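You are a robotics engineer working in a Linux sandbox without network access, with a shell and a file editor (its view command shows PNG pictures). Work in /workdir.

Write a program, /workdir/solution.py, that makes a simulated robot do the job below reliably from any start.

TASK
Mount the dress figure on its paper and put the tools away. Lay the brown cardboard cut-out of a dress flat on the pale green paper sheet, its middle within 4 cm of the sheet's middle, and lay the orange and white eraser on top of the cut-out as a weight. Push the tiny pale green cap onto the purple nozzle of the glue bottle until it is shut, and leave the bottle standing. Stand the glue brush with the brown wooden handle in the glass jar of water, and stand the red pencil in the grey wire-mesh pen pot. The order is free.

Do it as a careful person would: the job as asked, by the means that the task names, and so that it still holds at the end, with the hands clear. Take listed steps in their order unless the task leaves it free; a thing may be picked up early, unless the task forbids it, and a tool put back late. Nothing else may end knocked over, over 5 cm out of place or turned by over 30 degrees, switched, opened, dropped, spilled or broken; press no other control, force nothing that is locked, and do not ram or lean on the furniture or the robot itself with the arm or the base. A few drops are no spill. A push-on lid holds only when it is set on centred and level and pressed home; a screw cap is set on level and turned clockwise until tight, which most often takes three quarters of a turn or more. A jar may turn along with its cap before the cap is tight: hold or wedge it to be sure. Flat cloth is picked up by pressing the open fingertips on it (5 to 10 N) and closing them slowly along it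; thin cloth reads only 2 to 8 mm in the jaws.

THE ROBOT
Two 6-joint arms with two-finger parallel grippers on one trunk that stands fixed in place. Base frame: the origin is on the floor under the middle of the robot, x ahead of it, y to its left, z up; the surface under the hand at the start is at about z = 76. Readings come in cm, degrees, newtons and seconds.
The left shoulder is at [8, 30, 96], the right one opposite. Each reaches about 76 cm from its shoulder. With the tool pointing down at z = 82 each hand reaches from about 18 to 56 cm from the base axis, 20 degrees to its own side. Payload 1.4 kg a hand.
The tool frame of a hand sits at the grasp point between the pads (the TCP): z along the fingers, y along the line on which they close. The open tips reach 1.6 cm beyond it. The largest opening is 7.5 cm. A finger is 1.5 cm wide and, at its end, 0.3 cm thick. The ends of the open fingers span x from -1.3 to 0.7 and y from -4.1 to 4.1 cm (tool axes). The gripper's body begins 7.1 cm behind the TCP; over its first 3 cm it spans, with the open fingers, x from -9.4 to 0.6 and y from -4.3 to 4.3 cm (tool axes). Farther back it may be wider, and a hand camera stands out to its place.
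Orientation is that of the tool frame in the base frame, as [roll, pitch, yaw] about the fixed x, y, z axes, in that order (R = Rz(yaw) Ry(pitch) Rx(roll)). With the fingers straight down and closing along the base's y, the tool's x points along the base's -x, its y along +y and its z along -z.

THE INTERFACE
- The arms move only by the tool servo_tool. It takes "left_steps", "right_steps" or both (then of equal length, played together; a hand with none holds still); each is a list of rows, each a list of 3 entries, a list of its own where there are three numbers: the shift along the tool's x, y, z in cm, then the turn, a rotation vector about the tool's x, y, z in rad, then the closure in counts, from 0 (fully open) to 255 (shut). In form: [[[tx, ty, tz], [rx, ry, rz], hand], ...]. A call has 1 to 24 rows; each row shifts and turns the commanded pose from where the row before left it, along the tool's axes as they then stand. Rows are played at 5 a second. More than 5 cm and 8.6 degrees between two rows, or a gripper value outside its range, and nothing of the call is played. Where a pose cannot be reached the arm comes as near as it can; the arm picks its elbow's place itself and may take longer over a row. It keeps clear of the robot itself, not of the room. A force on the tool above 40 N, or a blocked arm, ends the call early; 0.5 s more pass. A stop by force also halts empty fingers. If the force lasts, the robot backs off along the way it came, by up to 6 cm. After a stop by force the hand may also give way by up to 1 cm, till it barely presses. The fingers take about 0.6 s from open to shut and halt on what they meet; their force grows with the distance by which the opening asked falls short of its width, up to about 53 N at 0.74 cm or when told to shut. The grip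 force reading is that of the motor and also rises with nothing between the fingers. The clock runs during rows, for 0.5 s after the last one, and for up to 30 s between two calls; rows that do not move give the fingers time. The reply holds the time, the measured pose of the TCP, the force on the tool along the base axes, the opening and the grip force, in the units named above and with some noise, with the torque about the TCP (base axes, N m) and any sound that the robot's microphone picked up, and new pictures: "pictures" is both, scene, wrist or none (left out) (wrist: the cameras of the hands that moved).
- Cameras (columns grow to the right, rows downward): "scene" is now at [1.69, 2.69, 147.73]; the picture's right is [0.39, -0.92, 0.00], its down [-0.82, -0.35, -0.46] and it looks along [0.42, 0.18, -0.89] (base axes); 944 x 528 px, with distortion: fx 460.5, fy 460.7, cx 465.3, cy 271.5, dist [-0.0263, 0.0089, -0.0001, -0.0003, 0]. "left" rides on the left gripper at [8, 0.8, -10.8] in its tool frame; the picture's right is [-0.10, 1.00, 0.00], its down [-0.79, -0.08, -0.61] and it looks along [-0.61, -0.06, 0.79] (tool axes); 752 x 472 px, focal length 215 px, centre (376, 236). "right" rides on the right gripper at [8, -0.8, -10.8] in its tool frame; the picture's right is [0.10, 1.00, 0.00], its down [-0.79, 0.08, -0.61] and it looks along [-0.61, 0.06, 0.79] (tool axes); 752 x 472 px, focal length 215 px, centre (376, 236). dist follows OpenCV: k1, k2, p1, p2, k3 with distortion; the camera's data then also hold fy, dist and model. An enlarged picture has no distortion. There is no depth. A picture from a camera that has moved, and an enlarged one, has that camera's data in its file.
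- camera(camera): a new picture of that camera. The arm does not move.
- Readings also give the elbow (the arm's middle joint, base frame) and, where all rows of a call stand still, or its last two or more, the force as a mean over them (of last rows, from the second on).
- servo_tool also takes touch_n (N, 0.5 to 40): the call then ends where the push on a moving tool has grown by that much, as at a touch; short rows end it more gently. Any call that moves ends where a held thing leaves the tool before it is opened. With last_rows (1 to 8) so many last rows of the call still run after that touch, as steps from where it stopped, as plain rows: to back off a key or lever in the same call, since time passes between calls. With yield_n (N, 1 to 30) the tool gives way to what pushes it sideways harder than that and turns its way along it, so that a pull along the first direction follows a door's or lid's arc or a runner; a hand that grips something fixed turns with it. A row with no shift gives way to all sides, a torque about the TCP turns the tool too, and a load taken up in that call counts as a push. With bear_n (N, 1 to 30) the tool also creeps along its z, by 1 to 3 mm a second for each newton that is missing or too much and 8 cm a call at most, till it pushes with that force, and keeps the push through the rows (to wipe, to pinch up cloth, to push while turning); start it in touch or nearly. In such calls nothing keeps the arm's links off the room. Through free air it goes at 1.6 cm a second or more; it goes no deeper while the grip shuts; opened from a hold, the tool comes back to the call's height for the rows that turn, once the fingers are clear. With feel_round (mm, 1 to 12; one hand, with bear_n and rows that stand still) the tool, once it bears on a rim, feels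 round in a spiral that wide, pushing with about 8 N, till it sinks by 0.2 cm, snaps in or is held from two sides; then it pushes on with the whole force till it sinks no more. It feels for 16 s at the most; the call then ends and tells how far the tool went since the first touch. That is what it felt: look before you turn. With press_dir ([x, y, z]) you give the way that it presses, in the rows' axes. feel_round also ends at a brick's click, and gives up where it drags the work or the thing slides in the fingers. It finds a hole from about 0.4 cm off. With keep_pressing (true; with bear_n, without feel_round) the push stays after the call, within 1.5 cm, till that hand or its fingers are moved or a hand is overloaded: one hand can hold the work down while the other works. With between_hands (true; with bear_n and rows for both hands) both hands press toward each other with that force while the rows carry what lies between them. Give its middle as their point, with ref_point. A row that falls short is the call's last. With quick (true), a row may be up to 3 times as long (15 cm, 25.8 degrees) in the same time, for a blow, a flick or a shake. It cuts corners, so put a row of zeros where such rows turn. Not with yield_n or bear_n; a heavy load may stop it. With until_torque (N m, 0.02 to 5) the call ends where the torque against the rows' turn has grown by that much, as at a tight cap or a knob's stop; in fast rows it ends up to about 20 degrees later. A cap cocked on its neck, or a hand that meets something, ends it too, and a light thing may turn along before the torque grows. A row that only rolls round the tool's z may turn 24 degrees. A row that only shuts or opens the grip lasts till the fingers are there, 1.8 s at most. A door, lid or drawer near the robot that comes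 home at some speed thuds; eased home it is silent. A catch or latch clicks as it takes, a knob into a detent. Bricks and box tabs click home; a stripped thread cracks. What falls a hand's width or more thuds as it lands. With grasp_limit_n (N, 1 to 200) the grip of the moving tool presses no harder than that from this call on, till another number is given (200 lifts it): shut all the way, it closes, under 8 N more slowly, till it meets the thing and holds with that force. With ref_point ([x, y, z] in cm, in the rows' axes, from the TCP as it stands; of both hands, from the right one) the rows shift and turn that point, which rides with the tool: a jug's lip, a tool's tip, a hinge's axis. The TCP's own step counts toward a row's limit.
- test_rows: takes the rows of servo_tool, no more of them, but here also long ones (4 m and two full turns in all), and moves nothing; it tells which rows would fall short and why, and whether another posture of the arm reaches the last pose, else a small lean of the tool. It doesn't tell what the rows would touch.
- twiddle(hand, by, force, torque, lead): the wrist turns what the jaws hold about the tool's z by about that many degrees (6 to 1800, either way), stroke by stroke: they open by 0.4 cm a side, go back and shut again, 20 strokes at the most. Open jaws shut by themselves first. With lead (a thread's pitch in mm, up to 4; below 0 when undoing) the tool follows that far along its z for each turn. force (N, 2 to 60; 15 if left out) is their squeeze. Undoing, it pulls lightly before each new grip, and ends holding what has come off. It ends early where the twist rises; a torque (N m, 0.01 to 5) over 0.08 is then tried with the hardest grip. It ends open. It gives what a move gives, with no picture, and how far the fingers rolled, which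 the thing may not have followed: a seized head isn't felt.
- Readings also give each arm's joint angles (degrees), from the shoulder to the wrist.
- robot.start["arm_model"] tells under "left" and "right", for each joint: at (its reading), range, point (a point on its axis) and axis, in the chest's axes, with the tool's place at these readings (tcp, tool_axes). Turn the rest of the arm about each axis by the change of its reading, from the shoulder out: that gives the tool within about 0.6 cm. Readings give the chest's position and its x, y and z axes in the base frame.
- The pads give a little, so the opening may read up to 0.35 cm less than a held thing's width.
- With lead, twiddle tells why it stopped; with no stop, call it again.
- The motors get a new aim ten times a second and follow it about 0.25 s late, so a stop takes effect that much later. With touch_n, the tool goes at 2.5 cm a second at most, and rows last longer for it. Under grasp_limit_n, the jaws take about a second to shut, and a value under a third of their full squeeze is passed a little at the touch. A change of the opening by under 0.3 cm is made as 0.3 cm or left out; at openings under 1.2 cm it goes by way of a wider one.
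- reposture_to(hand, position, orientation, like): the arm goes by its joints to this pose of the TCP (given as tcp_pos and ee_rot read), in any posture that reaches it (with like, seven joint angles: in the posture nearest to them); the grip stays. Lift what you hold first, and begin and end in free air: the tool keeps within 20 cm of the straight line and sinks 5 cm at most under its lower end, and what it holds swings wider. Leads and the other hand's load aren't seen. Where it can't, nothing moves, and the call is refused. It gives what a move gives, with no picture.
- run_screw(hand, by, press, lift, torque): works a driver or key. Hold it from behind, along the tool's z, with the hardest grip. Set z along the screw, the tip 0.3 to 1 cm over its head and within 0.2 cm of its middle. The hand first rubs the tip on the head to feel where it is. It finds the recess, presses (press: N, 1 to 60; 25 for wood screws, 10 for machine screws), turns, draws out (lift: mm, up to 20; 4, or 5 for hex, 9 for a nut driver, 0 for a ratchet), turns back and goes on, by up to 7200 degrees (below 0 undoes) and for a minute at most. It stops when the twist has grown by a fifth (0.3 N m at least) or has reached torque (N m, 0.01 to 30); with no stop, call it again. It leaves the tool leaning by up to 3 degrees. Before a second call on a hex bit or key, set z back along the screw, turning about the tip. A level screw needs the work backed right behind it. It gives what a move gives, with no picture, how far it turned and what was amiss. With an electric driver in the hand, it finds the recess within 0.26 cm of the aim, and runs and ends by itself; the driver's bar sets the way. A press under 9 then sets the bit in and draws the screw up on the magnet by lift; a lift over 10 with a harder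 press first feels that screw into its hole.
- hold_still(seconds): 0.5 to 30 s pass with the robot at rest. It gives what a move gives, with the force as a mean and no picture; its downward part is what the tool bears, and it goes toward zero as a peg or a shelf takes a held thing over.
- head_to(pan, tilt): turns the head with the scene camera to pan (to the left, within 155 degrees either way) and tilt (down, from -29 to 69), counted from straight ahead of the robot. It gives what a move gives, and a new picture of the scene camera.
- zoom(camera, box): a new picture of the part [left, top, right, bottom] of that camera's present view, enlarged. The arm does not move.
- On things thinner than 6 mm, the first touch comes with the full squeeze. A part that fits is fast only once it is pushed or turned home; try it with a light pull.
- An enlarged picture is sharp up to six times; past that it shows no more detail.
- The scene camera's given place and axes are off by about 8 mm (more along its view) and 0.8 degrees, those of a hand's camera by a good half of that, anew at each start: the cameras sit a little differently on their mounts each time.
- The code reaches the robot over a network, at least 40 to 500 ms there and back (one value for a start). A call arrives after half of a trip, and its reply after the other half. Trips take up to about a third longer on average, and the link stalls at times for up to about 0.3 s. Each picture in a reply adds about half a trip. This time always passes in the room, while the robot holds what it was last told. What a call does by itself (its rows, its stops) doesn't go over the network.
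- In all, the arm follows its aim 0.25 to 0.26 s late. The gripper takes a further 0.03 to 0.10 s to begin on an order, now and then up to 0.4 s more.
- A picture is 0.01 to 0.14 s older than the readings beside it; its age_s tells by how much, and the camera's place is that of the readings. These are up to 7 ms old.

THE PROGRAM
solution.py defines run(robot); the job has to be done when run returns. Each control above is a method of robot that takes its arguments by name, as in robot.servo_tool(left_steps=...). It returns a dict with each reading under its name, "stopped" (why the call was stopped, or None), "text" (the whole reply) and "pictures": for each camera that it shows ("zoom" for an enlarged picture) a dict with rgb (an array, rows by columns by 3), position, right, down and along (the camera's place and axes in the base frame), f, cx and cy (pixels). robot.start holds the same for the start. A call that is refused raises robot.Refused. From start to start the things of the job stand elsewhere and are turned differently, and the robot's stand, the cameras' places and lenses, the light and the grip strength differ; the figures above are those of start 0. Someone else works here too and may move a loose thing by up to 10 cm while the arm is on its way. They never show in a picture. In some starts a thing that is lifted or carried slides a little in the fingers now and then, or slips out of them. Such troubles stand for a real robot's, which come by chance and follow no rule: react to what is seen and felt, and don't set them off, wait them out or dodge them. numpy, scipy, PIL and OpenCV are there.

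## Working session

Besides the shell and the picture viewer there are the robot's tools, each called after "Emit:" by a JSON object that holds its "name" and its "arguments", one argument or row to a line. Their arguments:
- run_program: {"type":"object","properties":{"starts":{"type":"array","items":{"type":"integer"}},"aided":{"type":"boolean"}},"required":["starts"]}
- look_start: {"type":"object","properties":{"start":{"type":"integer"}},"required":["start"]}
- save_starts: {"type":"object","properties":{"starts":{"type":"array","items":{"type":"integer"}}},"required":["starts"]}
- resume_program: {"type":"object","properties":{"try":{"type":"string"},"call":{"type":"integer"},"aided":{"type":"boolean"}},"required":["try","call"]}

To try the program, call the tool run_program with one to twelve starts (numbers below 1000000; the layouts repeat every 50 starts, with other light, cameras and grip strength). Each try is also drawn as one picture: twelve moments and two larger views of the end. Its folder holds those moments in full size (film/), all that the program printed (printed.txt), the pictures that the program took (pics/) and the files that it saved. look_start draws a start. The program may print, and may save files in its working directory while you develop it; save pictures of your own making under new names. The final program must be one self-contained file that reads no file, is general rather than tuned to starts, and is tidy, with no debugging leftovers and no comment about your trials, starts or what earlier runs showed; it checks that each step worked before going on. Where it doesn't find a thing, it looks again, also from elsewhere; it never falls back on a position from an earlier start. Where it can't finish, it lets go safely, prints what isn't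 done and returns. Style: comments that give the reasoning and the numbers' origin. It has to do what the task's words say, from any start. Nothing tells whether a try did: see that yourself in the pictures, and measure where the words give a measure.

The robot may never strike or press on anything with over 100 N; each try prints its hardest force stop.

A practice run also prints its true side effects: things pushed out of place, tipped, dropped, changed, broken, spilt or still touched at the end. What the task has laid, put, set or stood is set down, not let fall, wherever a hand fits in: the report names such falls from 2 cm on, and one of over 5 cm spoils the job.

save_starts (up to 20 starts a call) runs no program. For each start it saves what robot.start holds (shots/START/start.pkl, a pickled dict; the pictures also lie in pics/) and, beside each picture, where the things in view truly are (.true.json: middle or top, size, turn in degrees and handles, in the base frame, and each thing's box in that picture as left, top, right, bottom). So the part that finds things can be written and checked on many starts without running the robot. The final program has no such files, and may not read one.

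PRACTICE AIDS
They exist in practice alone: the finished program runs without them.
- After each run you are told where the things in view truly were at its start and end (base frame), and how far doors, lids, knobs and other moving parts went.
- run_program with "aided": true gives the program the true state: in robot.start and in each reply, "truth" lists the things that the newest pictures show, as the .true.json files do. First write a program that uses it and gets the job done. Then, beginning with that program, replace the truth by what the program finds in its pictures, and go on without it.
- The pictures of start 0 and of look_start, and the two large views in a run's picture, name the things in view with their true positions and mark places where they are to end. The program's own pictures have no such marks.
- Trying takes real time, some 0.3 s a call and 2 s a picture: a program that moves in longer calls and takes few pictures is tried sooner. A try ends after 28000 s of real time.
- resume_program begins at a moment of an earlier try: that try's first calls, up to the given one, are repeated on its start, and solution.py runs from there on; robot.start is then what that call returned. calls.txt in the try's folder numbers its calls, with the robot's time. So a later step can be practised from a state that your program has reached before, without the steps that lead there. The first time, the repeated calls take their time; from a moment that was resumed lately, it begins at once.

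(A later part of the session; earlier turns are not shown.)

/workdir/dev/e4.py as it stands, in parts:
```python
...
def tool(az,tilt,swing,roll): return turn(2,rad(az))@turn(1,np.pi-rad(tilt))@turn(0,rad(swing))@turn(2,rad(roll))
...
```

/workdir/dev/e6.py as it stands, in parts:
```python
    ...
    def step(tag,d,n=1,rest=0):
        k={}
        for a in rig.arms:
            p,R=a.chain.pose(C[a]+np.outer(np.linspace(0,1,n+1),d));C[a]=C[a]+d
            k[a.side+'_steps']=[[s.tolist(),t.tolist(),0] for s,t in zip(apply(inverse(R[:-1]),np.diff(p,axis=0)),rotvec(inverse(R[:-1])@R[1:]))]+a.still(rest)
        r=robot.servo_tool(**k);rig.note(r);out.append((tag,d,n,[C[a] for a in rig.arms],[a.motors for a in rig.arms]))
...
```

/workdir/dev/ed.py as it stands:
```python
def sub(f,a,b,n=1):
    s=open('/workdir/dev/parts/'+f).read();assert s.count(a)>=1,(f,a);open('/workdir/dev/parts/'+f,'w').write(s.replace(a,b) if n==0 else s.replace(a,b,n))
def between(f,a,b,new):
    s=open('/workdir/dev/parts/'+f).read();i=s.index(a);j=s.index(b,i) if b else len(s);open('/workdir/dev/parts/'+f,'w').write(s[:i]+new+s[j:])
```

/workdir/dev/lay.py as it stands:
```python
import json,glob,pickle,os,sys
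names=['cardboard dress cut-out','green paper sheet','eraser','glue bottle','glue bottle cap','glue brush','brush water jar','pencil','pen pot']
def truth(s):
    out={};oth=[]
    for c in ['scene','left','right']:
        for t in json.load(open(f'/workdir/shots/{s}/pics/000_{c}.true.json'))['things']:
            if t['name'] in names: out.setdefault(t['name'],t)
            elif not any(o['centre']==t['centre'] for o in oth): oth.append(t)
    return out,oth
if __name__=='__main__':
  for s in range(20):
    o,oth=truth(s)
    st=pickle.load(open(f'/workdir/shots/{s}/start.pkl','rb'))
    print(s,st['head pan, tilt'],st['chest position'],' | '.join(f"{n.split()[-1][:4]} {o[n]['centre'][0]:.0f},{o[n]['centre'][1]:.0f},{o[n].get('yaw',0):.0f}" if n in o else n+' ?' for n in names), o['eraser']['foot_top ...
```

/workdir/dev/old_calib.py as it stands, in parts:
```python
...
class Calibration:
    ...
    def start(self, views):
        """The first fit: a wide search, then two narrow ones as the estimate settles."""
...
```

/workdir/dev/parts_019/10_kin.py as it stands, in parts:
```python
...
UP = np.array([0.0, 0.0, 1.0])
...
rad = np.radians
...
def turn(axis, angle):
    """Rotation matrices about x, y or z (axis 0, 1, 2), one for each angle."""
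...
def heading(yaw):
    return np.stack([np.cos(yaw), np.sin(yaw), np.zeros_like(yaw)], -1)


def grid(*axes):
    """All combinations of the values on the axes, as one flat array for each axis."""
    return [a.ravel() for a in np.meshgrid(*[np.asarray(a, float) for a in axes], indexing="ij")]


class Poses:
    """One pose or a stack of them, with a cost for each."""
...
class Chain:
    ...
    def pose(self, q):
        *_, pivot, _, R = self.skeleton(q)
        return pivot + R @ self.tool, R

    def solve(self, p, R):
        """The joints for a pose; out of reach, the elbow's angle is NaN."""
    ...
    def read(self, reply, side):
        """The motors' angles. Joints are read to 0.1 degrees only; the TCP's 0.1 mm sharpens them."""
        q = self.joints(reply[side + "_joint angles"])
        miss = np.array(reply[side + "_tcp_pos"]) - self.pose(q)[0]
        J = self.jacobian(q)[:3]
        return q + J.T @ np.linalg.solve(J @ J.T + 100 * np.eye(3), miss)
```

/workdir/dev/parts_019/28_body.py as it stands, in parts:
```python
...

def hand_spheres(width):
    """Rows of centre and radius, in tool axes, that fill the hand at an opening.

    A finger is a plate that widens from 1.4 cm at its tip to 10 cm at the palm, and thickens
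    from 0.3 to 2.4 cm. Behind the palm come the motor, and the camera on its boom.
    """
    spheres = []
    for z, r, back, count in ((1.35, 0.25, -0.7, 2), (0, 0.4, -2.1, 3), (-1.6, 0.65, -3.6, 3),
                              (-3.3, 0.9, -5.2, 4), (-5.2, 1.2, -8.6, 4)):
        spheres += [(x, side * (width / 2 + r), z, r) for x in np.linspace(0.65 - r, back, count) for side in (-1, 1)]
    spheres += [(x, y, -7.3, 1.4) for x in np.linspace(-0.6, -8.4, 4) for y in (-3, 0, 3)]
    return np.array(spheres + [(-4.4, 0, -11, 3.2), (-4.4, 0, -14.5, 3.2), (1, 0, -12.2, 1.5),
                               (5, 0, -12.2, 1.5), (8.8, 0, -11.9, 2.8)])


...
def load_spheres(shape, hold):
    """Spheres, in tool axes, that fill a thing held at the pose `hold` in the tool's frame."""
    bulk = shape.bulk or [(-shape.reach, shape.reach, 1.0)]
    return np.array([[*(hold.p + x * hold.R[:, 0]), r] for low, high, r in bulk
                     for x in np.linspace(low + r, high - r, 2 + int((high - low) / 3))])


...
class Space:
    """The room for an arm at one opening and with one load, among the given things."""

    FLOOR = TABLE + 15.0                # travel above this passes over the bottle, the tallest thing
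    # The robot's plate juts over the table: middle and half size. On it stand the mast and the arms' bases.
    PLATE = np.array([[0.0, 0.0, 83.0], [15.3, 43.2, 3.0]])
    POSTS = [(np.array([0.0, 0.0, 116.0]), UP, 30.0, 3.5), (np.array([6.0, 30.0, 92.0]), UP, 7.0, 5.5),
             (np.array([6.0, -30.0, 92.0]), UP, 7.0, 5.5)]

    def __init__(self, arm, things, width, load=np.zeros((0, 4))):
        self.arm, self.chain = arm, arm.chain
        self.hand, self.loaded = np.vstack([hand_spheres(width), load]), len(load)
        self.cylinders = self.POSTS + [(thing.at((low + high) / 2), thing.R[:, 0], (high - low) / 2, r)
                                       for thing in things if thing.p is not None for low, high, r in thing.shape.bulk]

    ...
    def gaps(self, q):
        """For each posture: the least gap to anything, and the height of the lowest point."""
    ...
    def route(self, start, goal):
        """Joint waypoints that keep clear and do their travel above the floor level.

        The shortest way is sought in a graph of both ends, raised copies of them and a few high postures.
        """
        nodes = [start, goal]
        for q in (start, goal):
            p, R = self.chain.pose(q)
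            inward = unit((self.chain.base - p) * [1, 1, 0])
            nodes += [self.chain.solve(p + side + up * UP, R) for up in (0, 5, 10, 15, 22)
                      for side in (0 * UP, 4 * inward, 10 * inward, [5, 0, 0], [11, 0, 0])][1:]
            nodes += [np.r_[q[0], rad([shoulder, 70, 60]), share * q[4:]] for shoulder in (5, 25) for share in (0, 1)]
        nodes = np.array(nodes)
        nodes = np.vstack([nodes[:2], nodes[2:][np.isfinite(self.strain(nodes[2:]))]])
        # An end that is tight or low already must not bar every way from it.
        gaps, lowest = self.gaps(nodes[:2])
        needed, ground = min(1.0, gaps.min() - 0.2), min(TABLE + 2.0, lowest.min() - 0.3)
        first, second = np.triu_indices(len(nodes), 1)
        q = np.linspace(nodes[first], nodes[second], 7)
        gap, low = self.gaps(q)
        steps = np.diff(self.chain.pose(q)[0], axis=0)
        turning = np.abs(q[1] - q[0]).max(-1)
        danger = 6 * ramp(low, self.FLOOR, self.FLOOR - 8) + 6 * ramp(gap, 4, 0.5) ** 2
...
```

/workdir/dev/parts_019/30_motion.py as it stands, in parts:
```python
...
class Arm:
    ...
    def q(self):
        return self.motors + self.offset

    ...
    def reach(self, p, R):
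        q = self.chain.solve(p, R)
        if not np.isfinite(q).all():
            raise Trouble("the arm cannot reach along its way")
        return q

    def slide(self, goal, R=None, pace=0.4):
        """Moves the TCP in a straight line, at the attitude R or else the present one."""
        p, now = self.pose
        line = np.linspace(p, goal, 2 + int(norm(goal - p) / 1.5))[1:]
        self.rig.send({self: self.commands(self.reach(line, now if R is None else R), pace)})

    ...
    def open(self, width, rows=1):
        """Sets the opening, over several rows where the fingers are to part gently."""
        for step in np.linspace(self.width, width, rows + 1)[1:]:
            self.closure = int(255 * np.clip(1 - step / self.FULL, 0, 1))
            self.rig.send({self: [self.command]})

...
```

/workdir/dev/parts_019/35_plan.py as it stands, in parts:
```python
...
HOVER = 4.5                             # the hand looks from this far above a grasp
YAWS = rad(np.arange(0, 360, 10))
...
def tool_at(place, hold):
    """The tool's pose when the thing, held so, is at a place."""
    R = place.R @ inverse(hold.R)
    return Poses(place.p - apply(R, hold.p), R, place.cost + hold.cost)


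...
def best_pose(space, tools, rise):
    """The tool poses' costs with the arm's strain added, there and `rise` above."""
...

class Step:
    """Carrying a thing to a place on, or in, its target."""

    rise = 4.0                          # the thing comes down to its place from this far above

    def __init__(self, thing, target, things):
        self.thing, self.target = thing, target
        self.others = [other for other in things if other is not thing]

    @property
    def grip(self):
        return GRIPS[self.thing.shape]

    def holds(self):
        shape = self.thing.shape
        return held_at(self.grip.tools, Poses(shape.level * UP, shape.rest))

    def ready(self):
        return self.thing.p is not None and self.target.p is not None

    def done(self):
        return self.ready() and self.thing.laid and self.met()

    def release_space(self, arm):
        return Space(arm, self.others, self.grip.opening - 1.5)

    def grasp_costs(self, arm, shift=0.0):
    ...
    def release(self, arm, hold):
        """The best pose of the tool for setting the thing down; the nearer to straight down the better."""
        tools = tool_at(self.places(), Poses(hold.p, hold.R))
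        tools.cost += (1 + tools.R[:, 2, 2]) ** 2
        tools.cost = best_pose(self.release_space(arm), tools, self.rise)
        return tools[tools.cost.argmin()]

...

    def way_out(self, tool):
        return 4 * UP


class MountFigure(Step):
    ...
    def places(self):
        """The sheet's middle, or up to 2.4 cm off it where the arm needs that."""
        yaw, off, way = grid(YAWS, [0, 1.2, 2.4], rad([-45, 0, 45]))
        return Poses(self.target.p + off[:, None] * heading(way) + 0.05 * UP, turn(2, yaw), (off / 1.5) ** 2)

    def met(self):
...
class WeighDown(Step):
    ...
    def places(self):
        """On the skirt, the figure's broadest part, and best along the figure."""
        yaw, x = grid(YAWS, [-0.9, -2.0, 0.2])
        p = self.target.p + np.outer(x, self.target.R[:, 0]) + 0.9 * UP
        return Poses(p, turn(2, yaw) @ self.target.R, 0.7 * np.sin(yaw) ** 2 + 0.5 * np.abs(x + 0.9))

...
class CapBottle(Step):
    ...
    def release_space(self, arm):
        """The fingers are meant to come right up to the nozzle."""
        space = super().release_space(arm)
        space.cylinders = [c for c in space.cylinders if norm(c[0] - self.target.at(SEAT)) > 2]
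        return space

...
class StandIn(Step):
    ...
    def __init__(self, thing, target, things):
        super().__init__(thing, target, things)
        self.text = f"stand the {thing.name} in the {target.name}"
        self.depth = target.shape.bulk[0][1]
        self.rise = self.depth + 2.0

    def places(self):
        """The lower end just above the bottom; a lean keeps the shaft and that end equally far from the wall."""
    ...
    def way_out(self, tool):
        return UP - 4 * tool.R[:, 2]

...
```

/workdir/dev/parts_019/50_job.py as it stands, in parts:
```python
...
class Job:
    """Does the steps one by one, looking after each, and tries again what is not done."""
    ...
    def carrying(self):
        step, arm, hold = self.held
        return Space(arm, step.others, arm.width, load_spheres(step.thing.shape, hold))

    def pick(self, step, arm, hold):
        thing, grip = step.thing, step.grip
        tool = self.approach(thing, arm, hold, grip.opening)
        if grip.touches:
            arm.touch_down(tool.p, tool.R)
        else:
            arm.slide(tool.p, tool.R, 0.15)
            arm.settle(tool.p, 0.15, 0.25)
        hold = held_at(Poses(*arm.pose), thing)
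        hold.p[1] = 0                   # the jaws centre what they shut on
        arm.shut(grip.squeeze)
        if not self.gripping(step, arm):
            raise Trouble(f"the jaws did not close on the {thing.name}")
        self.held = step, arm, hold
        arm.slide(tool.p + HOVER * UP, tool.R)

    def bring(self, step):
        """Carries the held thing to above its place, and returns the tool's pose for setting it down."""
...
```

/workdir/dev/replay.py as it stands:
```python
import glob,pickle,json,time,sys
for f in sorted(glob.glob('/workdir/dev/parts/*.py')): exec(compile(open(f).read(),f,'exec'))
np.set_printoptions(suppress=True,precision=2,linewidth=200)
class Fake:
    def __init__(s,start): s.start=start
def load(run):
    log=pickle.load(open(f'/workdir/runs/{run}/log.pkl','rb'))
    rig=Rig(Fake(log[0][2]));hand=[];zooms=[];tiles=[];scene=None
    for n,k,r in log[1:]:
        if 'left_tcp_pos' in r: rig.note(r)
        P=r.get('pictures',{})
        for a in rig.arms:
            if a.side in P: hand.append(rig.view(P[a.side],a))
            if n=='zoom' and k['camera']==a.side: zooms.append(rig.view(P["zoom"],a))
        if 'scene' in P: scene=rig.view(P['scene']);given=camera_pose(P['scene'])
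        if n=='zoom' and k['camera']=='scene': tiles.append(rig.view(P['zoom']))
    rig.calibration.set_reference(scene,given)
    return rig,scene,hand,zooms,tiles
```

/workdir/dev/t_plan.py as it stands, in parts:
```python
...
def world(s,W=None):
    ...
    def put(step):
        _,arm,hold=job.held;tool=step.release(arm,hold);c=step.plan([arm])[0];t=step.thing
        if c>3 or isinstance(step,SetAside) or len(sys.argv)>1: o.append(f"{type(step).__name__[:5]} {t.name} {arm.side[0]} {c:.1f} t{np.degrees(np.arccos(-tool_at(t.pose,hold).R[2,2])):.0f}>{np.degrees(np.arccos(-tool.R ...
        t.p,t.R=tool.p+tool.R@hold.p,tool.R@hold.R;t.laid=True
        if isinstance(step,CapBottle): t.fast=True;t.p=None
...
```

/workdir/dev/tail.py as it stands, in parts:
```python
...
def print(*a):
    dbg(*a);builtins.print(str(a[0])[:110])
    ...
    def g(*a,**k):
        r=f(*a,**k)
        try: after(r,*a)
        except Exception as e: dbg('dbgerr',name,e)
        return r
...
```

View /workdir/runs/020_start29/pics/000_scene.png

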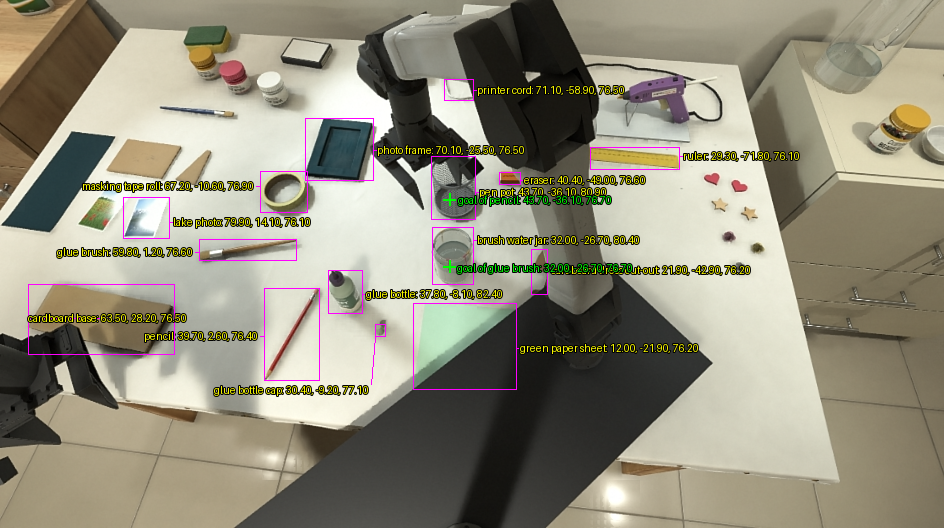

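```bash
cd /workdir; python3 - <<'E'
import sys
sys.path.insert(0,'/workdir/dev')
from lay import truth
for s in range(50):
    T=truth(s)[0]; t=T.get('green paper sheet'); print(s,t and t['centre'][:2],end='; ')
print(truth(29)[0]['green paper sheet'],truth(27)[0]['green paper sheet'])
E
grep -n "spot cut-out\|spot eraser" runs/019_start0/debug.txt | cut -c1-170; ls runs/*start79/ runs/*start27/
```

```text
0 [34.0, -7.0]; 1 [29.0, -12.0]; 2 [24.0, -7.0]; 3 [24.0, -17.0]; 4 [24.0, -7.0]; 5 [29.0, -12.0]; 6 [29.0, -12.0]; 7 [29.0, -12.0]; 8 [34.0, -7.0]; 9 [24.0, -12.0]; 10 [24.0, -17.0]; 11 [29.0, -17.0]; 12 [34.0, -17.0]; 13 [29.0, -12.0]; 14 [34.0, -12.0]; 15 [29.0, -12.0]; 16 [24.0, -12.0]; 17 [24.0, -12.0]; 18 [29.0, -17.0]; 19 [39.0, -12.0]; 20 [29.0, -7.0]; 21 [29.0, -12.0]; 22 [29.0, -12.0]; 23 [29.0, -12.0]; 24 [29.0, -12.0]; 25 [34.0, -17.0]; 26 [29.0, -12.0]; 27 [15.6, -25.4]; 28 [34.0, -12.0]; 29 [12.0, -21.9]; 30 [34.0, -12.0]; 31 [29.0, -17.0]; 32 [29.0, -12.0]; 33 [34.0, -12.0]; 34 [34.0, -17.0]; 35 [29.0, -17.0]; 36 [24.0, -17.0]; 37 [29.0, -17.0]; 38 [34.0, -12.0]; 39 [29.0, -12.0]; 40 [29.0, -12.0]; 41 [24.0, -12.0]; 42 [34.0, -7.0]; 43 [29.0, -12.0]; 44 [29.0, -7.0]; 45 [24.0, -7.0]; 46 [29.0, -12.0]; 47 [29.0, -12.0]; 48 [29.0, -12.0]; 49 [29.0, -12.0]; {'name': 'green paper sheet', 'centre': [12.0, -21.9, 76.2], 'corners': [[9.6, -39.7, 77.4], [29.9, -18.4, 76.1], [14.6, -3.9, 76.1], [-5.7, -25.4, 77.0]], 'top_z': 77.4, 'own_corners': [[14.6, -3.9, 76.1], [-5.7, -25.4, 77.0], [9.6, -39.7, 77.4], [29.9, -18.4, 76.1]], 'lies_open': 1.0, 'box': [413, 303, 516, 389]} {'name': 'green paper sheet', 'centre': [15.6, -25.4, 76.2], 'corners': [[13.1, -43.3, 77.4], [33.4, -21.9, 76.1], [18.2, -7.5, 76.1], [-2.2, -28.9, 77.0]], 'top_z': 77.4, 'own_corners': [[18.2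, -7.5, 76.1], [-2.2, -28.9, 77.0], [13.1, -43.3, 77.4], [33.4, -21.9, 76.1]], 'lies_open': 1.0, 'box': [403, 300, 494, 399]}
5:21    spot cut-out 11 True 0.95/0.91 [ 56.75 -17.86  76.  ] ([57.0, -18.0, 76.2], -42.0, 0)
6:21    spot eraser 11 True 0.92/0.81 [65.37  1.22 76.6 ] ([65.8, 2.2, 76.6], 81.0, 0)
11:24    spot cut-out hand False 0.32/0.22 [ 55.74 -17.52  76.  ] ([60.8, -15.4, 76.2], -42.0, 0)
15:27    spot cut-out 1 True 0.93/0.85 [ 63.1  -13.46  76.  ] ([63.4, -13.6, 76.2], -43.0, 0)
18:31    spot cut-out hand True 0.99/0.99 [ 63.25 -13.31  76.  ] ([63.4, -13.6, 76.2], -43.0, 0)
20:39    spot cut-out 1 True 0.94/0.86 [ 61.84 -12.85  76.  ] ([62.1, -13.0, 76.2], -44.0, 0)
23:43    spot cut-out hand True 0.89/0.90 [ 62.06 -12.73  76.  ] ([62.1, -13.0, 76.2], -44.0, 0)
25:52    spot cut-out 1 True 0.95/0.88 [ 55.28 -10.93  76.  ] ([55.5, -11.1, 76.2], -49.0, 0)
27:56    spot cut-out hand True 0.98/0.94 [ 55.16 -11.01  76.  ] ([55.5, -11.1, 76.2], -49.0, 0)
35:74    spot cut-out 1 True 0.94/0.90 [32.44 -6.83 76.  ] ([32.7, -6.9, 76.3], -35.0, 1)
38:79    spot eraser hand True 0.98/0.89 [65.92  0.77 76.6 ] ([65.8, 2.2, 76.6], 81.0, 0)
43:89    spot eraser hand True 0.80/0.73 [65.92  1.14 76.6 ] ([65.8, 2.2, 76.6], 81.0, 0)
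45:99    spot eraser 1 True 0.92/0.78 [58.23  6.99 76.6 ] ([58.7, 7.9, 76.6], 81.0, 0)
47:104    spot eraser hand True 0.83/0.83 [58.03  6.19 76.6 ] ([58.7, 7.9, 76.6], 81.0, 0)
50:115    spot cut-out hand True 0.57/0.52 [32.07 -7.43 76.  ] ([32.7, -6.9, 76.3], -35.0, 1)
54:126    spot eraser 1 True 0.95/0.83 [32.27 -7.41 76.6 ] ([33.0, -6.5, 76.9], 54.0, 0)
runs/008_start27/:
calls.txt
film
film.png
log.pkl
pics
printed.txt
solution.py

runs/009_start79/:
calls.txt
film
film.png
log.pkl
pics
printed.txt
solution.py
```

```bash
cd /workdir; cat > dev/t0.py <<'E'
src=open('/workdir/dev/t_plan.py').read().split("if __name__")[0];exec(src)
for s in (27,29):
  job=Job(Fake(pickle.load(open(f'/workdir/shots/{s}/start.pkl','rb'))));W=world(s,{t.name:t for t in job.things})
  for st,xs in ((job.weighing,(15,16,17,18,19,20)),(job.mounting,(12,13,14,15,16,17,18))):
   st.rise=2.2
   holds=st.holds()
   for x in xs:
    o=[]
    for arm in job.rig.arms:
        st.places=lambda:Poses(np.tile([x,W['sheet'].p[1],76.9 if st is job.weighing else 76.05],(36,1)),turn(2,YAWS))
        r=[st.release(arm,holds[k]) for k in range(len(holds.p))];k=np.argmin([t.cost+holds.cost[i] for i,t in enumerate(r)]);t=r[k]
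        o.append(f'{arm.side[0]} {t.cost:4.1f}+{holds.cost[k]:.1f} z{t.R[:,2].round(1)} yaw{np.degrees(np.arctan2(*(t.R@holds.R[k])[1::-1,0])):4.0f} q{np.degrees(arm.chain.solve(t.p,t.R)).round()}')
    print(s,st.thing.name,x,' | '.join(o))
E
python3 dev/t0.py
```

```text
27 eraser 15 l  inf+1.4 z[-0.3 -0.2 -0.9] yaw   0 q[-70.  nan  nan  nan  22. -68.] | r  inf+1.4 z[-0.3 -0.2 -0.9] yaw   0 q[ 21.  19. 144.  39.   2.  23.]
27 eraser 16 l  inf+1.4 z[-0.3 -0.2 -0.9] yaw   0 q[-69.  nan  nan  nan  22. -67.] | r  5.7+1.4 z[-0.3 -0.2 -0.9] yaw 180 q[ 20.  20. 142.  40.   2.  22.]
27 eraser 17 l  4.2+1.4 z[-0.3 -0.3 -0.9] yaw-160 q[-68.  72.  42.  57.  20. -88.] | r  2.2+1.4 z[-0.3 -0.2 -0.9] yaw   0 q[ 19.  22. 139.  41.   2.  21.]
27 eraser 18 l  3.2+0.4 z[-0.3 -0.2 -0.9] yaw  40 q[ -68.   72.   43.   59.   19. -109.] | r  0.8+1.4 z[-0.3 -0.2 -0.9] yaw   0 q[ 18.  23. 137.  42.   3.  20.]
27 eraser 19 l  1.1+0.4 z[-0.3 -0.2 -0.9] yaw-140 q[ -67.   74.   39.   62.   19. -108.] | r  0.9+0.4 z[-0.3  0.1 -0.9] yaw -10 q[  7.  22. 139.  39.  -6.  16.]
27 eraser 20 l  0.2+1.4 z[-0.2 -0.3 -0.9] yaw-150 q[-66.  68.  50.  50.  19. -96.] | r  0.3+0.4 z[-0.3 -0.1 -0.9] yaw  20 q[ 19.  25. 134.  41.   0.  -1.]
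27 cut-out 12 l  inf+0.5 z[-0.2  0.  -1. ] yaw   0 q[-73.  nan  nan  nan  10. -73.] | r  inf+0.5 z[-0.2  0.  -1. ] yaw   0 q[ 16.   7. 155.  27.  -3.  15.]
27 cut-out 13 l  inf+0.5 z[-0.2  0.  -1. ] yaw   0 q[-73.  nan  nan  nan  10. -72.] | r  inf+0.5 z[-0.2  0.  -1. ] yaw   0 q[ 15.   9. 153.  28.  -3.  15.]
27 cut-out 14 l  6.1+0.7 z[-0.1 -0.1 -1. ] yaw-140 q[ -69.   63.   57.   57.    9. -109.] | r  6.3+0.7 z[-0.2  0.  -1. ] yaw 170 q[  6.  14. 146.  30.  -3.  16.]
27 cut-out 15 l  2.4+0.7 z[-0.1 -0.1 -1. ] yaw-140 q[ -68.   65.   54.   58.   10. -108.] | r  3.0+0.7 z[-0.2 -0.1 -1. ] yaw-150 q[ 29.  18. 141.  32.   0.  -1.]
27 cut-out 16 l  0.6+0.7 z[-0.1 -0.1 -1. ] yaw-140 q[ -67.   66.   51.   60.   10. -107.] | r  1.1+0.7 z[-0.2 -0.1 -1. ] yaw-160 q[ 22.  19. 138.  33.  -0.   2.]
27 cut-out 17 l  0.3+0.7 z[-0.1 -0.1 -1. ] yaw-140 q[ -66.   68.   48.   61.   10. -106.] | r  0.6+0.7 z[-0.2 -0.1 -1. ] yaw-160 q[ 21.  20. 136.  33.  -0.   1.]
27 cut-out 18 l  0.1+0.7 z[-0.1 -0.1 -1. ] yaw-140 q[ -65.   69.   45.   63.   10. -105.] | r  0.2+0.7 z[-0.2 -0.1 -1. ] yaw-160 q[ 21.  22. 134.  34.  -0.   0.]
29 eraser 15 l  inf+1.4 z[-0.3 -0.2 -0.9] yaw   0 q[-69.  75.  35.  68.  22. -67.] | r  inf+1.4 z[-0.3 -0.2 -0.9] yaw   0 q[ 29.  21. 140.  41.  -1.  31.]
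29 eraser 16 l  5.3+1.4 z[-0.3 -0.2 -0.9] yaw  10 q[-67.  67.  52.  56.  22. -77.] | r  5.5+0.4 z[-0.3  0.  -0.9] yaw   0 q[ 22.  20. 142.  37.  -7.  21.]
29 eraser 17 l  2.5+1.1 z[-0.2 -0.2 -1. ] yaw  -0 q[-69.  69.  44.  61.  13. -69.] | r  3.3+0.4 z[-0.3 -0.1 -0.9] yaw-160 q[ 29.  23. 137.  40.  -3.   9.]
29 eraser 18 l  1.5+0.4 z[-0.3 -0.2 -0.9] yaw  30 q[-66.  68.  50.  60.  20. -96.] | r  1.7+0.4 z[-0.3 -0.2 -0.9] yaw  30 q[ 32.  24. 135.  41.  -1.   2.]
29 eraser 19 l  0.2+0.4 z[-0.3 -0.2 -0.9] yaw  30 q[-65.  70.  47.  62.  20. -95.] | r  1.0+0.4 z[-0.3 -0.2 -0.9] yaw  30 q[ 31.  26. 132.  42.  -0.   1.]
29 eraser 20 l  0.1+0.4 z[-0.3 -0.2 -0.9] yaw-140 q[ -64.   64.   58.   53.   19. -105.] | r  0.5+0.4 z[-0.2 -0.3 -0.9] yaw  60 q[ 42.  25. 133.  41.   6. -17.]
29 cut-out 12 l  2.3+0.7 z[-0.2 -0.1 -1. ] yaw-160 q[-69.  67.  50.  63.  10. -89.] | r  3.6+0.7 z[-0.2 -0.1 -1. ] yaw-160 q[ 34.  16. 143.  31.  -2.  14.]
29 cut-out 13 l  0.7+0.7 z[-0.2 -0.1 -1. ] yaw-160 q[-68.  68.  47.  65.  10. -88.] | r  1.7+0.7 z[-0.2 -0.1 -1. ] yaw-160 q[ 33.  17. 141.  31.  -2.  13.]
29 cut-out 14 l  0.3+0.7 z[-0.2 -0.1 -1. ] yaw-160 q[-67.  70.  44.  67.  10. -87.] | r  1.0+0.7 z[-0.2 -0.1 -1. ] yaw-150 q[ 37.  19. 138.  33.  -1.   7.]
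29 cut-out 15 l  0.3+0.7 z[-0.2 -0.1 -1. ] yaw-150 q[-66.  62.  58.  58.  10. -96.] | r  0.7+0.7 z[-0.2 -0.1 -1. ] yaw-150 q[ 36.  21. 136.  33.  -1.   6.]
29 cut-out 16 l  0.3+0.7 z[-0.2 -0.1 -1. ] yaw-150 q[-65.  64.  56.  60.  10. -95.] | r  0.5+0.7 z[-0.1 -0.1 -1. ] yaw-140 q[ 40.  22. 134.  34.   0.  -0.]
29 cut-out 17 l  0.2+0.7 z[-0.1 -0.1 -1. ] yaw-140 q[ -64.   58.   67.   52.   10. -104.] | r  0.3+0.7 z[-0.1 -0.1 -1. ] yaw-130 q[ 43.  23. 132.  35.   1.  -7.]
29 cut-out 18 l  0.3+0.5 z[-0.2 -0.1 -1. ] yaw  30 q[-66.  67.  49.  63.  10. -96.] | r  0.3+0.7 z[-0.1 -0.1 -1. ] yaw-130 q[ 42.  24. 130.  36.   1.  -8.]
```

```bash
cd /workdir; cat > /tmp/e.py <<'E'
exec(open('/workdir/dev/ed.py').read())
sub('35_plan.py','''    rise = 4.0                          # the thing comes down to its place from this far above

    def __init__(self, thing, target, things):
        self.thing, self.target = thing, target
        self.others = [other for other in things if other is not thing]

''','''    def __init__(self, thing, target, things):
        self.thing, self.target = thing, target
        self.others = [other for other in things if other is not thing]

    @property
    def rise(self):
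        """The thing comes down to its place from this far above; to go under the robot's plate it keeps low."""
        return 1.5 if self.target and self.target.p[0] < Space.EDGE + 5 else 4.0

''')
sub('35_plan.py','''    def release_space(self, arm):
        return Space(arm, self.others, self.grip.opening - 1.5)
''','''    def release_space(self, arm, hold):
        load = load_spheres(self.thing.shape, hold) if self.thing.shape.flat else NO_LOAD
        return Space(arm, self.others, self.grip.opening - 1.5, load)
''')
sub('35_plan.py','self.release_space(arm), tools','self.release_space(arm, hold), tools')
sub('35_plan.py','''    def release_space(self, arm):
        """The fingers are meant to come right up to the nozzle."""
        space = super().release_space(arm)''','''    def release_space(self, arm, hold):
        """The fingers are meant to come right up to the nozzle."""
        space = super().release_space(arm, hold)''')
sub('35_plan.py','''        self.rise = self.depth + 2.0

''','''
    @property
    def rise(self):
        return self.depth + 2.0

''')
sub('35_plan.py','''        """The sheet's middle, or up to 2.4 cm off it where the arm needs that."""
        yaw, off, way = grid(YAWS, [0, 1.2, 2.4], rad([-45, 0, 45]))
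        return Poses(self.target.p + off[:, None] * heading(way) + 0.05 * UP, turn(2, yaw), (off / 1.5) ** 2)
''','''        """The sheet's middle, or up to 2.6 cm off it where the arm needs that, or to bare the skirt for the weight."""
        yaw, off, way = grid(YAWS, [0, 1.3, 2.6], rad([-45, 0, 45]))
        p = self.target.p + off[:, None] * heading(way) + 0.05 * UP
        covered = np.maximum(Space.EDGE + 4 - (p[:, 0] - 2.8 * np.cos(yaw)), 0)
        return Poses(p, turn(2, yaw), (off / 1.8) ** 2 + 2.5 * covered)
''')
sub('35_plan.py','[-0.9, -2.0, 0.2])','[-0.9, -2.0, -2.8, 0.2])')
sub('35_plan.py','''    def way_out(self, tool):
        return 4 * UP''','''    def way_out(self, tool):
        return max(self.rise, 2.5) * UP''')
sub('28_body.py','''def hand_spheres''','''NO_LOAD = np.zeros((0, 4))


def hand_spheres''')
sub('28_body.py','load=np.zeros((0, 4))','load=NO_LOAD')
sub('28_body.py','''    PLATE = np.array([[0.0, 0.0, 83.0], [15.3, 43.2, 3.0]])''','''    EDGE = 15.3
    PLATE = np.array([[0.0, 0.0, 83.0], [EDGE, 43.2, 3.0]])''')
sub('28_body.py','''for side in (0 * UP, 4 * inward, 10 * inward, [5, 0, 0], [11, 0, 0])][1:]''','''for side in [0 * UP, 4 * inward, 10 * inward] + self.AHEAD[:5 if p[0] < self.EDGE + 10 else 1]][1:]''')
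sub('28_body.py','''    POSTS =''','''    AHEAD = [(5, 0, 0), (8, 0, 0), (11, 0, 0), (8, 5, 0), (8, -5, 0)]       # ways out from under it
    POSTS =''')
s=open('/workdir/dev/t_plan.py').read()
s=s.replace("        t.p,t.R=tool.p+tool.R@hold.p","""        try:
            sp=job.carrying();g=tool_at(t.pose,hold);q0=arm.chain.solve(g.p+HOVER*UP,g.R);way=sp.route(q0,arm.chain.solve(tool.p+step.rise*UP,tool.R));W_=np.vstack([q0,way]);G,L=sp.gaps(np.linspace(W_[:-1],W_[1:],30))
            if G.min()<.9 or (len(sys.argv)>1 and t.shape.flat): o.append(f'at{(tool.p+tool.R@hold.p)[:2].round(1)} gap{G.min():.1f} low{L.min():.1f} via {arm.chain.pose(way)[0].round().tolist()}')
        except Trouble: o.append('NOWAY '+t.name)
        t.p,t.R=tool.p+tool.R@hold.p""")
open('/workdir/dev/t_plan.py','w').write(s)
E
python3 /tmp/e.py; python3 dev/t_plan.py 27 29 2 3 | tr '|' '\n'
```

```text
27 SetAs cut-out r 2.9 t0>0 
 at[38.  0.] gap2.3 low79.0 via [[28.0, -39.0, 92.0], [36.0, -5.0, 97.0], [39.0, -3.0, 82.0]] 
 Mount cut-out r 2.4 t10>10 
 at[ 16.9 -25.4] gap1.1 low76.5 via [[32.0, 2.0, 92.0], [29.0, -2.0, 97.0], [31.0, -28.0, 94.0], [31.0, -28.0, 79.0], [23.0, -23.0, 79.0]] 
 Weigh eraser r 2.9 t20>20 
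 at[ 19.6 -24.4] gap1.1 low77.4 via [[28.0, -43.0, 92.0], [20.0, -24.0, 95.0], [20.0, -24.0, 80.0]] 
 CapBo cap r 1.1 t0>0 
 Stand pencil r 0.9 t20>52 
 SetAs brush l 0.3 t0>0 
 Stand brush r 0.3 t20>52 7s
29 SetAs cut-out r 9.6 t0>0 
 at[26.  8.] gap1.3 low79.0 via [[24.0, -45.0, 92.0], [32.0, -40.0, 97.0], [26.0, 10.0, 100.0], [26.0, 11.0, 82.0]] 
 Mount cut-out l 9.1 t10>10 
 NOWAY cut-out 
 Weigh eraser r 4.4 t20>20 
 at[ 17.3 -20.9] gap0.3 low77.4 via [[41.0, -48.0, 92.0], [40.0, -8.0, 114.0], [18.0, -21.0, 80.0]] 
 CapBo cap r 0.0 t0>0 
 Stand pencil r 0.5 t0>72 
 Stand brush r 0.4 t30>42 5s
2 Mount cut-out r 0.0 t0>0 
 at[24.  -6.9] gap3.8 low79.1 via [[37.0, -10.0, 97.0], [25.0, -4.0, 92.0], [25.0, -4.0, 82.0]] 
 Weigh eraser r 1.7 t22>22 
 at[23.6 -7.7] gap2.8 low80.0 via [[52.0, -11.0, 93.0], [24.0, -8.0, 93.0], [24.0, -8.0, 83.0]] 
 CapBo cap l 1.1 t0>0 
 Stand pencil l 1.1 t10>82 
 Stand brush l 0.3 t10>62 3s
3 Mount cut-out r 0.6 t10>10 
 at[ 24.  -16.9] gap2.7 low79.0 via [[42.0, -21.0, 92.0], [22.0, -19.0, 97.0], [22.0, -19.0, 82.0]] 
 Weigh eraser r 1.5 t10>10 
 at[ 24.6 -16.2] gap3.5 low79.9 via [[51.0, -14.0, 92.0], [25.0, -16.0, 92.0], [25.0, -16.0, 82.0]] 
 CapBo cap l 0.6 t0>0 
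 Stand pencil l 0.3 t10>62 
 SetAs brush l 1.8 t20>20 
 at[38. 28.] gap-1.9 low79.9 via [[19.0, 19.0, 92.0], [24.0, 19.0, 97.0], [34.0, 31.0, 97.0], [38.0, 31.0, 82.0]] 
 Stand brush l 0.3 t10>62 5s
```

```bash
cd /workdir; cat > /tmp/e.py <<'E'
exec(open('/workdir/dev/ed.py').read())
sub('35_plan.py','(off / 1.8) ** 2 + 2.5 * covered)','(off / 2.2) ** 2 + 2.5 * (covered - covered.min()))')
sub('28_body.py','self.EDGE + 10 else','self.EDGE + 15 else')
sub('50_job.py','''        arm.slide(tool.p + HOVER * UP, tool.R)

    def bring''','''        lifts = tool.p + np.outer([HOVER, 1.5], UP)         # the low one is for what reaches under the robot's plate
        gaps = self.carrying().gaps(arm.reach(lifts, tool.R))[0]
        arm.slide(lifts[int(gaps[0] < min(0.8, gaps[1] - 0.3))], tool.R)

    def bring''')
s=open('/workdir/dev/t_plan.py').read()
s=s.replace("q0=arm.chain.solve(g.p+HOVER*UP,g.R);","Q0=arm.chain.solve(g.p+np.outer([HOVER,1.5],UP),g.R);G=sp.gaps(Q0)[0];q0=Q0[int(G[0]<min(.8,G[1]-.3))];")
s=s.replace("o.append('NOWAY '+t.name)","o.append(f'NOWAY {t.name} {tool.p} {tool.R[:,2]} {(tool.R@hold.R)[:,0]} {sp.gaps(arm.chain.solve(tool.p+np.outer([0,4,8,11],[1,0,0])+step.rise*UP,tool.R))}')")
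open('/workdir/dev/t_plan.py','w').write(s)
E
python3 /tmp/e.py; python3 dev/t_plan.py 27 29 3 | tr '|' '\n'
```

```text
27 SetAs cut-out r 2.7 t0>0 
 at[38.  0.] gap2.3 low79.0 via [[28.0, -39.0, 92.0], [36.0, -5.0, 97.0], [39.0, -3.0, 82.0]] 
 Mount cut-out r 2.3 t10>10 
 at[ 16.9 -25.4] gap1.1 low76.5 via [[32.0, 2.0, 92.0], [29.0, -2.0, 97.0], [31.0, -28.0, 94.0], [31.0, -28.0, 79.0], [23.0, -23.0, 79.0]] 
 Weigh eraser r 2.9 t20>20 
 at[ 19.6 -24.4] gap1.1 low77.4 via [[28.0, -43.0, 92.0], [20.0, -24.0, 95.0], [20.0, -24.0, 80.0]] 
 CapBo cap r 1.1 t0>0 
 Stand pencil r 0.9 t20>52 
 SetAs brush l 0.3 t0>0 
 Stand brush r 0.3 t20>52 8s
29 SetAs cut-out r 4.4 t0>0 
 at[26.  8.] gap1.3 low79.0 via [[24.0, -45.0, 92.0], [32.0, -40.0, 97.0], [26.0, 10.0, 100.0], [26.0, 11.0, 82.0]] 
 Mount cut-out l 3.9 t10>10 
 NOWAY cut-out [ 20.41 -19.77  77.74] [-0.16 -0.06 -0.98] [-0.94 -0.34 -0.  ] (array([0.89,  nan,  nan,  nan]), array([76.55,   nan,   nan,   nan])) 
 Weigh eraser r 4.4 t20>20 
 at[ 17.3 -20.9] gap0.3 low77.4 via [[41.0, -48.0, 92.0], [40.0, -8.0, 114.0], [18.0, -21.0, 80.0]] 
 CapBo cap r 0.0 t0>0 
 Stand pencil r 0.5 t0>72 
 Stand brush r 0.4 t30>42 4s
3 Mount cut-out r 0.6 t10>10 
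 at[ 24.  -16.9] gap2.7 low79.0 via [[42.0, -21.0, 92.0], [22.0, -19.0, 97.0], [22.0, -19.0, 82.0]] 
 Weigh eraser r 1.5 t10>10 
 at[ 24.6 -16.2] gap3.5 low79.9 via [[51.0, -14.0, 92.0], [25.0, -16.0, 92.0], [25.0, -16.0, 82.0]] 
 CapBo cap l 0.6 t0>0 
 Stand pencil l 0.3 t10>62 
 SetAs brush l 1.8 t20>20 
 Stand brush l 0.3 t10>62 5s
```

```bash
cd /workdir; cat > /tmp/e.py <<'E'
exec(open('/workdir/dev/ed.py').read())
sub('35_plan.py','''    @property
    def rise(self):
        """The thing comes down to its place from this far above; to go under the robot's plate it keeps low."""
        return 1.5 if self.target and self.target.p[0] < Space.EDGE + 5 else 4.0
''','''    @property
    def sheltered(self):
        """Whether a flat thing must go partly under the robot's plate."""
        return self.thing.shape.flat and self.target is not None and self.target.p[0] < Space.EDGE + 5

    @property
    def rise(self):
        """The thing comes down to its place from this far above."""
        return LOW if self.sheltered else 4.0
''')
sub('35_plan.py','''YAWS =''','''LOW = 1.5                               # a lift that stays under the robot's plate
YAWS =''')
sub('35_plan.py','''        tools.cost = best_pose(self.release_space(arm, hold), tools, self.rise)
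''','''        space = self.release_space(arm, hold)
        tools.cost = best_pose(space, tools, self.rise)
        if self.sheltered:              # there must also be a way in
            entries = (Poses(tools.p + way + LOW * UP, tools.R, tools.cost) for way in Space.AHEAD[2:])
            tools.cost = np.min([best_pose(space, entry, HOVER) for entry in entries], 0)
''')
sub('50_job.py',"np.outer([HOVER, 1.5], UP)         # the low one is for what reaches under the robot's plate","np.outer([HOVER, LOW], UP)")
E
python3 /tmp/e.py; python3 dev/t_plan.py 27 29 | tr '|' '\n'; dev/build.sh
```

```text
27 SetAs cut-out r 3.9 t0>0 
 at[38.  0.] gap2.3 low79.0 via [[28.0, -39.0, 92.0], [36.0, -5.0, 97.0], [39.0, -3.0, 82.0]] 
 Mount cut-out r 3.4 t10>10 
 at[ 16.9 -25.4] gap1.3 low76.5 via [[32.0, 2.0, 92.0], [29.0, -2.0, 97.0], [30.0, -28.0, 94.0], [30.0, -28.0, 79.0], [22.0, -28.0, 79.0]] 
 Weigh eraser r 4.0 t20>20 
 at[ 19.3 -26.8] gap0.8 low77.5 via [[28.0, -43.0, 92.0], [25.0, -27.0, 95.0], [20.0, -27.0, 80.0]] 
 CapBo cap r 1.1 t0>0 
 Stand pencil r 0.9 t20>52 
 SetAs brush l 0.3 t0>0 
 Stand brush r 0.3 t20>52 9s
29 SetAs cut-out r 10.2 t0>0 
 at[ 54. -24.] gap1.3 low79.0 via [[24.0, -45.0, 92.0], [32.0, -40.0, 97.0], [52.0, -27.0, 101.0], [55.0, -27.0, 82.0]] 
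 Mount cut-out r 9.5 t10>10 
 NOWAY cut-out [ 19.64 -17.93  77.74] [-0.16 -0.06 -0.98] [-0.94 -0.34 -0.  ] (array([ 1.45,  1.45,  0.09, -1.22]), array([76.55, 76.55, 76.55, 76.55])) 
 Weigh eraser r 6.6 t20>20 
 NOWAY eraser [ 17.01 -19.13  78.29] [-0.34  0.06 -0.94] [ 0.98 -0.17 -0.  ] (array([ 0.37, -2.35, -3.15, -2.43]), array([77.45, 77.45, 77.45, 77.45])) 
 CapBo cap r 0.0 t0>0 
 Stand pencil r 0.5 t0>72 
 Stand brush r 0.4 t30>42 9s
```

```bash
cd /workdir; cat > dev/t0.py <<'E'
src=open('/workdir/dev/t_plan.py').read().split("if __name__")[0];exec(src)
s=29
job=Job(Fake(pickle.load(open(f'/workdir/shots/{s}/start.pkl','rb'))));W=world(s,{t.name:t for t in job.things})
st=job.mounting;holds=st.holds()
L,A=grid(np.arange(4,15,1.),rad(np.arange(-60,91,15)));E=L[:,None]*heading(A)
for arm in job.rig.arms:
 for k in range(len(holds.p)):
  if holds.p[k,0]**2<25: continue
  sp=st.release_space(arm,holds[k])
  for yaw in range(110,260,10):
   for off in ([2.6,0,0],[1.85,1.85,0]):
    t=tool_at(Poses(W['sheet'].p+off+.05*UP,turn(2,rad(yaw))),Poses(holds.p[k],holds.R[k]));c=best_pose(sp,t[None],LOW)[0]
    if c<5:
        e=best_pose(sp,Poses(t.p+E+LOW*UP,np.tile(t.R,(len(E),1,1))),HOVER)+best_pose(sp,Poses(t.p+E*.6+LOW*UP,np.tile(t.R,(len(E),1,1))),0)/2
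        if e.min()<4: print(arm.side,k,yaw,off,round(c,1),round(e.min(),1),E[e.argmin()].round())
E
python3 dev/t0.py
```

```text
left 9 220 [2.6, 0, 0] 1.1 3.6 [9. 0. 0.]
left 9 220 [1.85, 1.85, 0] 2.2 3.7 [ 9. -2.  0.]
left 10 220 [2.6, 0, 0] 4.8 2.9 [9. 2. 0.]
right 9 190 [1.85, 1.85, 0] 1.8 3.0 [14.  0.  0.]
right 9 200 [1.85, 1.85, 0] 1.3 2.7 [14.  0.  0.]
right 9 210 [2.6, 0, 0] 1.3 3.9 [14.  0.  0.]
right 9 220 [1.85, 1.85, 0] 2.3 3.5 [10. -3.  0.]
right 9 230 [2.6, 0, 0] 4.0 2.6 [10. -3.  0.]
right 10 200 [1.85, 1.85, 0] 4.9 1.6 [14.  0.  0.]
```

```bash
cd /workdir; cat > dev/t0.py <<'E'
src=open('/workdir/dev/t_plan.py').read().split("if __name__")[0];exec(src)
for s in (29,27):
 job=Job(Fake(pickle.load(open(f'/workdir/shots/{s}/start.pkl','rb'))));W=world(s,{t.name:t for t in job.things})
 st=job.mounting;holds=st.holds()
 X,Y,A=grid([2,4,6,8,10],[-4,0,4],rad([-80,-60,-40,-20,0,20,40,60,80]));E=np.c_[X,Y,0*X]
 for arm in job.rig.arms:
  for k in range(len(holds.p)):
   if holds.p[k,0]**2<25: continue
   sp=st.release_space(arm,holds[k])
   for yaw in range(150,230,10):
    for off in ([2.6,0,0],):
     t=tool_at(Poses(W['sheet'].p+off+.05*UP,turn(2,rad(yaw))),Poses(holds.p[k],holds.R[k]));c=best_pose(sp,t[None],LOW)[0]
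     if c<3:
        e=best_pose(sp,Poses(t.p+E+LOW*UP,turn(2,A)@t.R),HOVER)+sum(best_pose(sp,Poses(t.p+E*f+LOW*UP,turn(2,A*f)@t.R),0)/3 for f in (.33,.66))
        o=np.argsort(e)[:3]
        print(s,arm.side,k,yaw,round(c,1),[(e[j].round(1).item(),X[j].item(),Y[j].item(),round(np.degrees(A[j]))) for j in o])
E
python3 dev/t0.py
```

```text
29 left 9 200 0.9 [(inf, 2.0, -4.0, -80), (inf, 2.0, -4.0, -60), (inf, 2.0, -4.0, -40)]
29 left 9 210 0.9 [(2.5, 8.0, 0.0, 20), (3.8, 6.0, 0.0, 20), (4.9, 10.0, 0.0, 20)]
29 left 9 220 1.1 [(4.1, 8.0, 0.0, 0), (9.3, 10.0, 0.0, 0), (inf, 2.0, -4.0, -80)]
29 right 9 200 1.4 [(0.9, 6.0, 4.0, 60), (1.1, 4.0, 4.0, 60), (1.2, 2.0, 4.0, 60)]
29 right 9 210 1.3 [(0.7, 4.0, 4.0, 60), (1.0, 4.0, 0.0, 60), (1.2, 4.0, 4.0, 40)]
29 right 9 220 1.4 [(0.7, 6.0, 0.0, 40), (1.0, 4.0, 4.0, 40), (1.1, 4.0, 0.0, 40)]
27 left 9 220 0.6 [(8.0, 6.0, 4.0, 0), (inf, 2.0, -4.0, -80), (inf, 2.0, -4.0, -40)]
27 right 9 150 1.4 [(0.1, 10.0, -4.0, -60), (0.4, 10.0, -4.0, -80), (0.5, 8.0, -4.0, -60)]
27 right 9 160 1.1 [(0.2, 10.0, -4.0, -80), (0.4, 10.0, -4.0, -60), (0.6, 8.0, -4.0, -60)]
27 right 9 170 0.9 [(0.6, 10.0, 0.0, -40), (0.6, 8.0, 0.0, -40), (0.6, 8.0, -4.0, -60)]
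27 right 9 180 0.8 [(0.6, 8.0, 0.0, 80), (0.6, 10.0, 0.0, -60), (0.6, 8.0, 0.0, -60)]
27 right 9 190 0.8 [(0.4, 10.0, 0.0, 80), (0.6, 8.0, 0.0, 80), (0.6, 8.0, 0.0, 60)]
27 right 9 200 0.8 [(0.1, 10.0, -4.0, 80), (0.1, 10.0, 0.0, 80), (0.3, 8.0, 0.0, 80)]
27 right 9 210 0.8 [(0.1, 10.0, -4.0, 60), (0.1, 10.0, -4.0, 80), (0.3, 8.0, -4.0, 60)]
27 right 9 220 0.8 [(0.0, 10.0, -4.0, 60), (0.1, 10.0, -4.0, 40), (0.2, 8.0, -4.0, 40)]
```

```bash
cd /workdir; cat > /tmp/e.py <<'E'
exec(open('/workdir/dev/ed.py').read())
sub('35_plan.py','''            entries = (Poses(tools.p + way + LOW * UP, tools.R, tools.cost) for way in Space.AHEAD[2:])
            tools.cost = np.min([best_pose(space, entry, HOVER) for entry in entries], 0)
''','''            tools = tools[np.argsort(tools.cost)[:20]]
            tools.cost += np.min([best_pose(space, swung(tools, ahead, yaw), HOVER)
                                  + best_pose(space, swung(tools, ahead / 2, yaw / 2), 0)
                                  for ahead, yaw in Space.EXITS], 0) / 2
''')
sub('35_plan.py','''class Step:''','''def swung(tools, ahead, yaw):
    """The tool poses lifted a little, moved away from the robot and turned about the vertical."""
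    return Poses(tools.p + [ahead, 0, LOW], turn(2, yaw) @ tools.R)


class Step:''')
sub('28_body.py','''    AHEAD = [(5, 0, 0), (8, 0, 0), (11, 0, 0), (8, 5, 0), (8, -5, 0)]       # ways out from under it
''','''    EXITS = list(itertools.product([5, 10], rad([0, 55, -55])))     # ways out from under it: shift ahead, and yaw
''')
between('28_body.py','''            nodes += [self.chain.solve(p + side''','''            nodes += [np.r_[q[0]''','''            nodes += [self.chain.solve(p + side + up * UP, R) for up in (0, 5, 10, 15, 22)
                      for side in (0 * UP, 4 * inward, 10 * inward, [5, 0, 0])][1:]
            if p[0] < self.EDGE + 15:
                nodes += [self.chain.solve(p + [ahead, 0, up], turn(2, yaw) @ R)
                          for ahead, yaw in self.EXITS for up in (0, 15)]
''')
E
python3 /tmp/e.py; python3 dev/t_plan.py 27 29 | tr '|' '\n'; dev/build.sh
```

```text
27 SetAs cut-out r 2.7 t0>0 
 at[38.  0.] gap2.3 low79.0 via [[28.0, -39.0, 92.0], [36.0, -5.0, 97.0], [39.0, -3.0, 82.0]] 
 Mount cut-out r 2.3 t10>10 
 at[ 16.9 -25.4] gap1.5 low76.3 via [[32.0, 2.0, 92.0], [29.0, -2.0, 97.0], [28.0, -23.0, 94.0], [28.0, -23.0, 79.0], [23.0, -23.0, 79.0]] 
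 Weigh eraser r 2.9 t20>20 
 at[ 19.6 -24.4] gap1.1 low77.4 via [[28.0, -43.0, 92.0], [20.0, -24.0, 95.0], [20.0, -24.0, 80.0]] 
 CapBo cap r 1.1 t0>0 
 Stand pencil r 0.9 t20>52 
 SetAs brush l 0.3 t0>0 
 Stand brush r 0.3 t20>52 11s
29 SetAs cut-out r 5.6 t0>0 
 at[ 54. -24.] gap1.3 low79.0 via [[24.0, -45.0, 92.0], [29.0, -45.0, 97.0], [52.0, -27.0, 101.0], [55.0, -27.0, 82.0]] 
 Mount cut-out r 4.9 t10>10 
 at[ 14.7 -21.8] gap0.9 low76.3 via [[47.0, -20.0, 97.0], [25.0, -20.0, 94.0], [25.0, -20.0, 79.0], [20.0, -20.0, 79.0]] 
 Weigh eraser r 5.3 t20>20 
 at[ 17.3 -20.9] gap0.4 low77.2 via [[37.0, -47.0, 97.0], [23.0, -21.0, 95.0], [23.0, -21.0, 80.0], [18.0, -21.0, 80.0]] 
 CapBo cap r 0.0 t0>0 
 Stand pencil r 0.5 t0>72 
 Stand brush r 0.4 t30>42 14s
```

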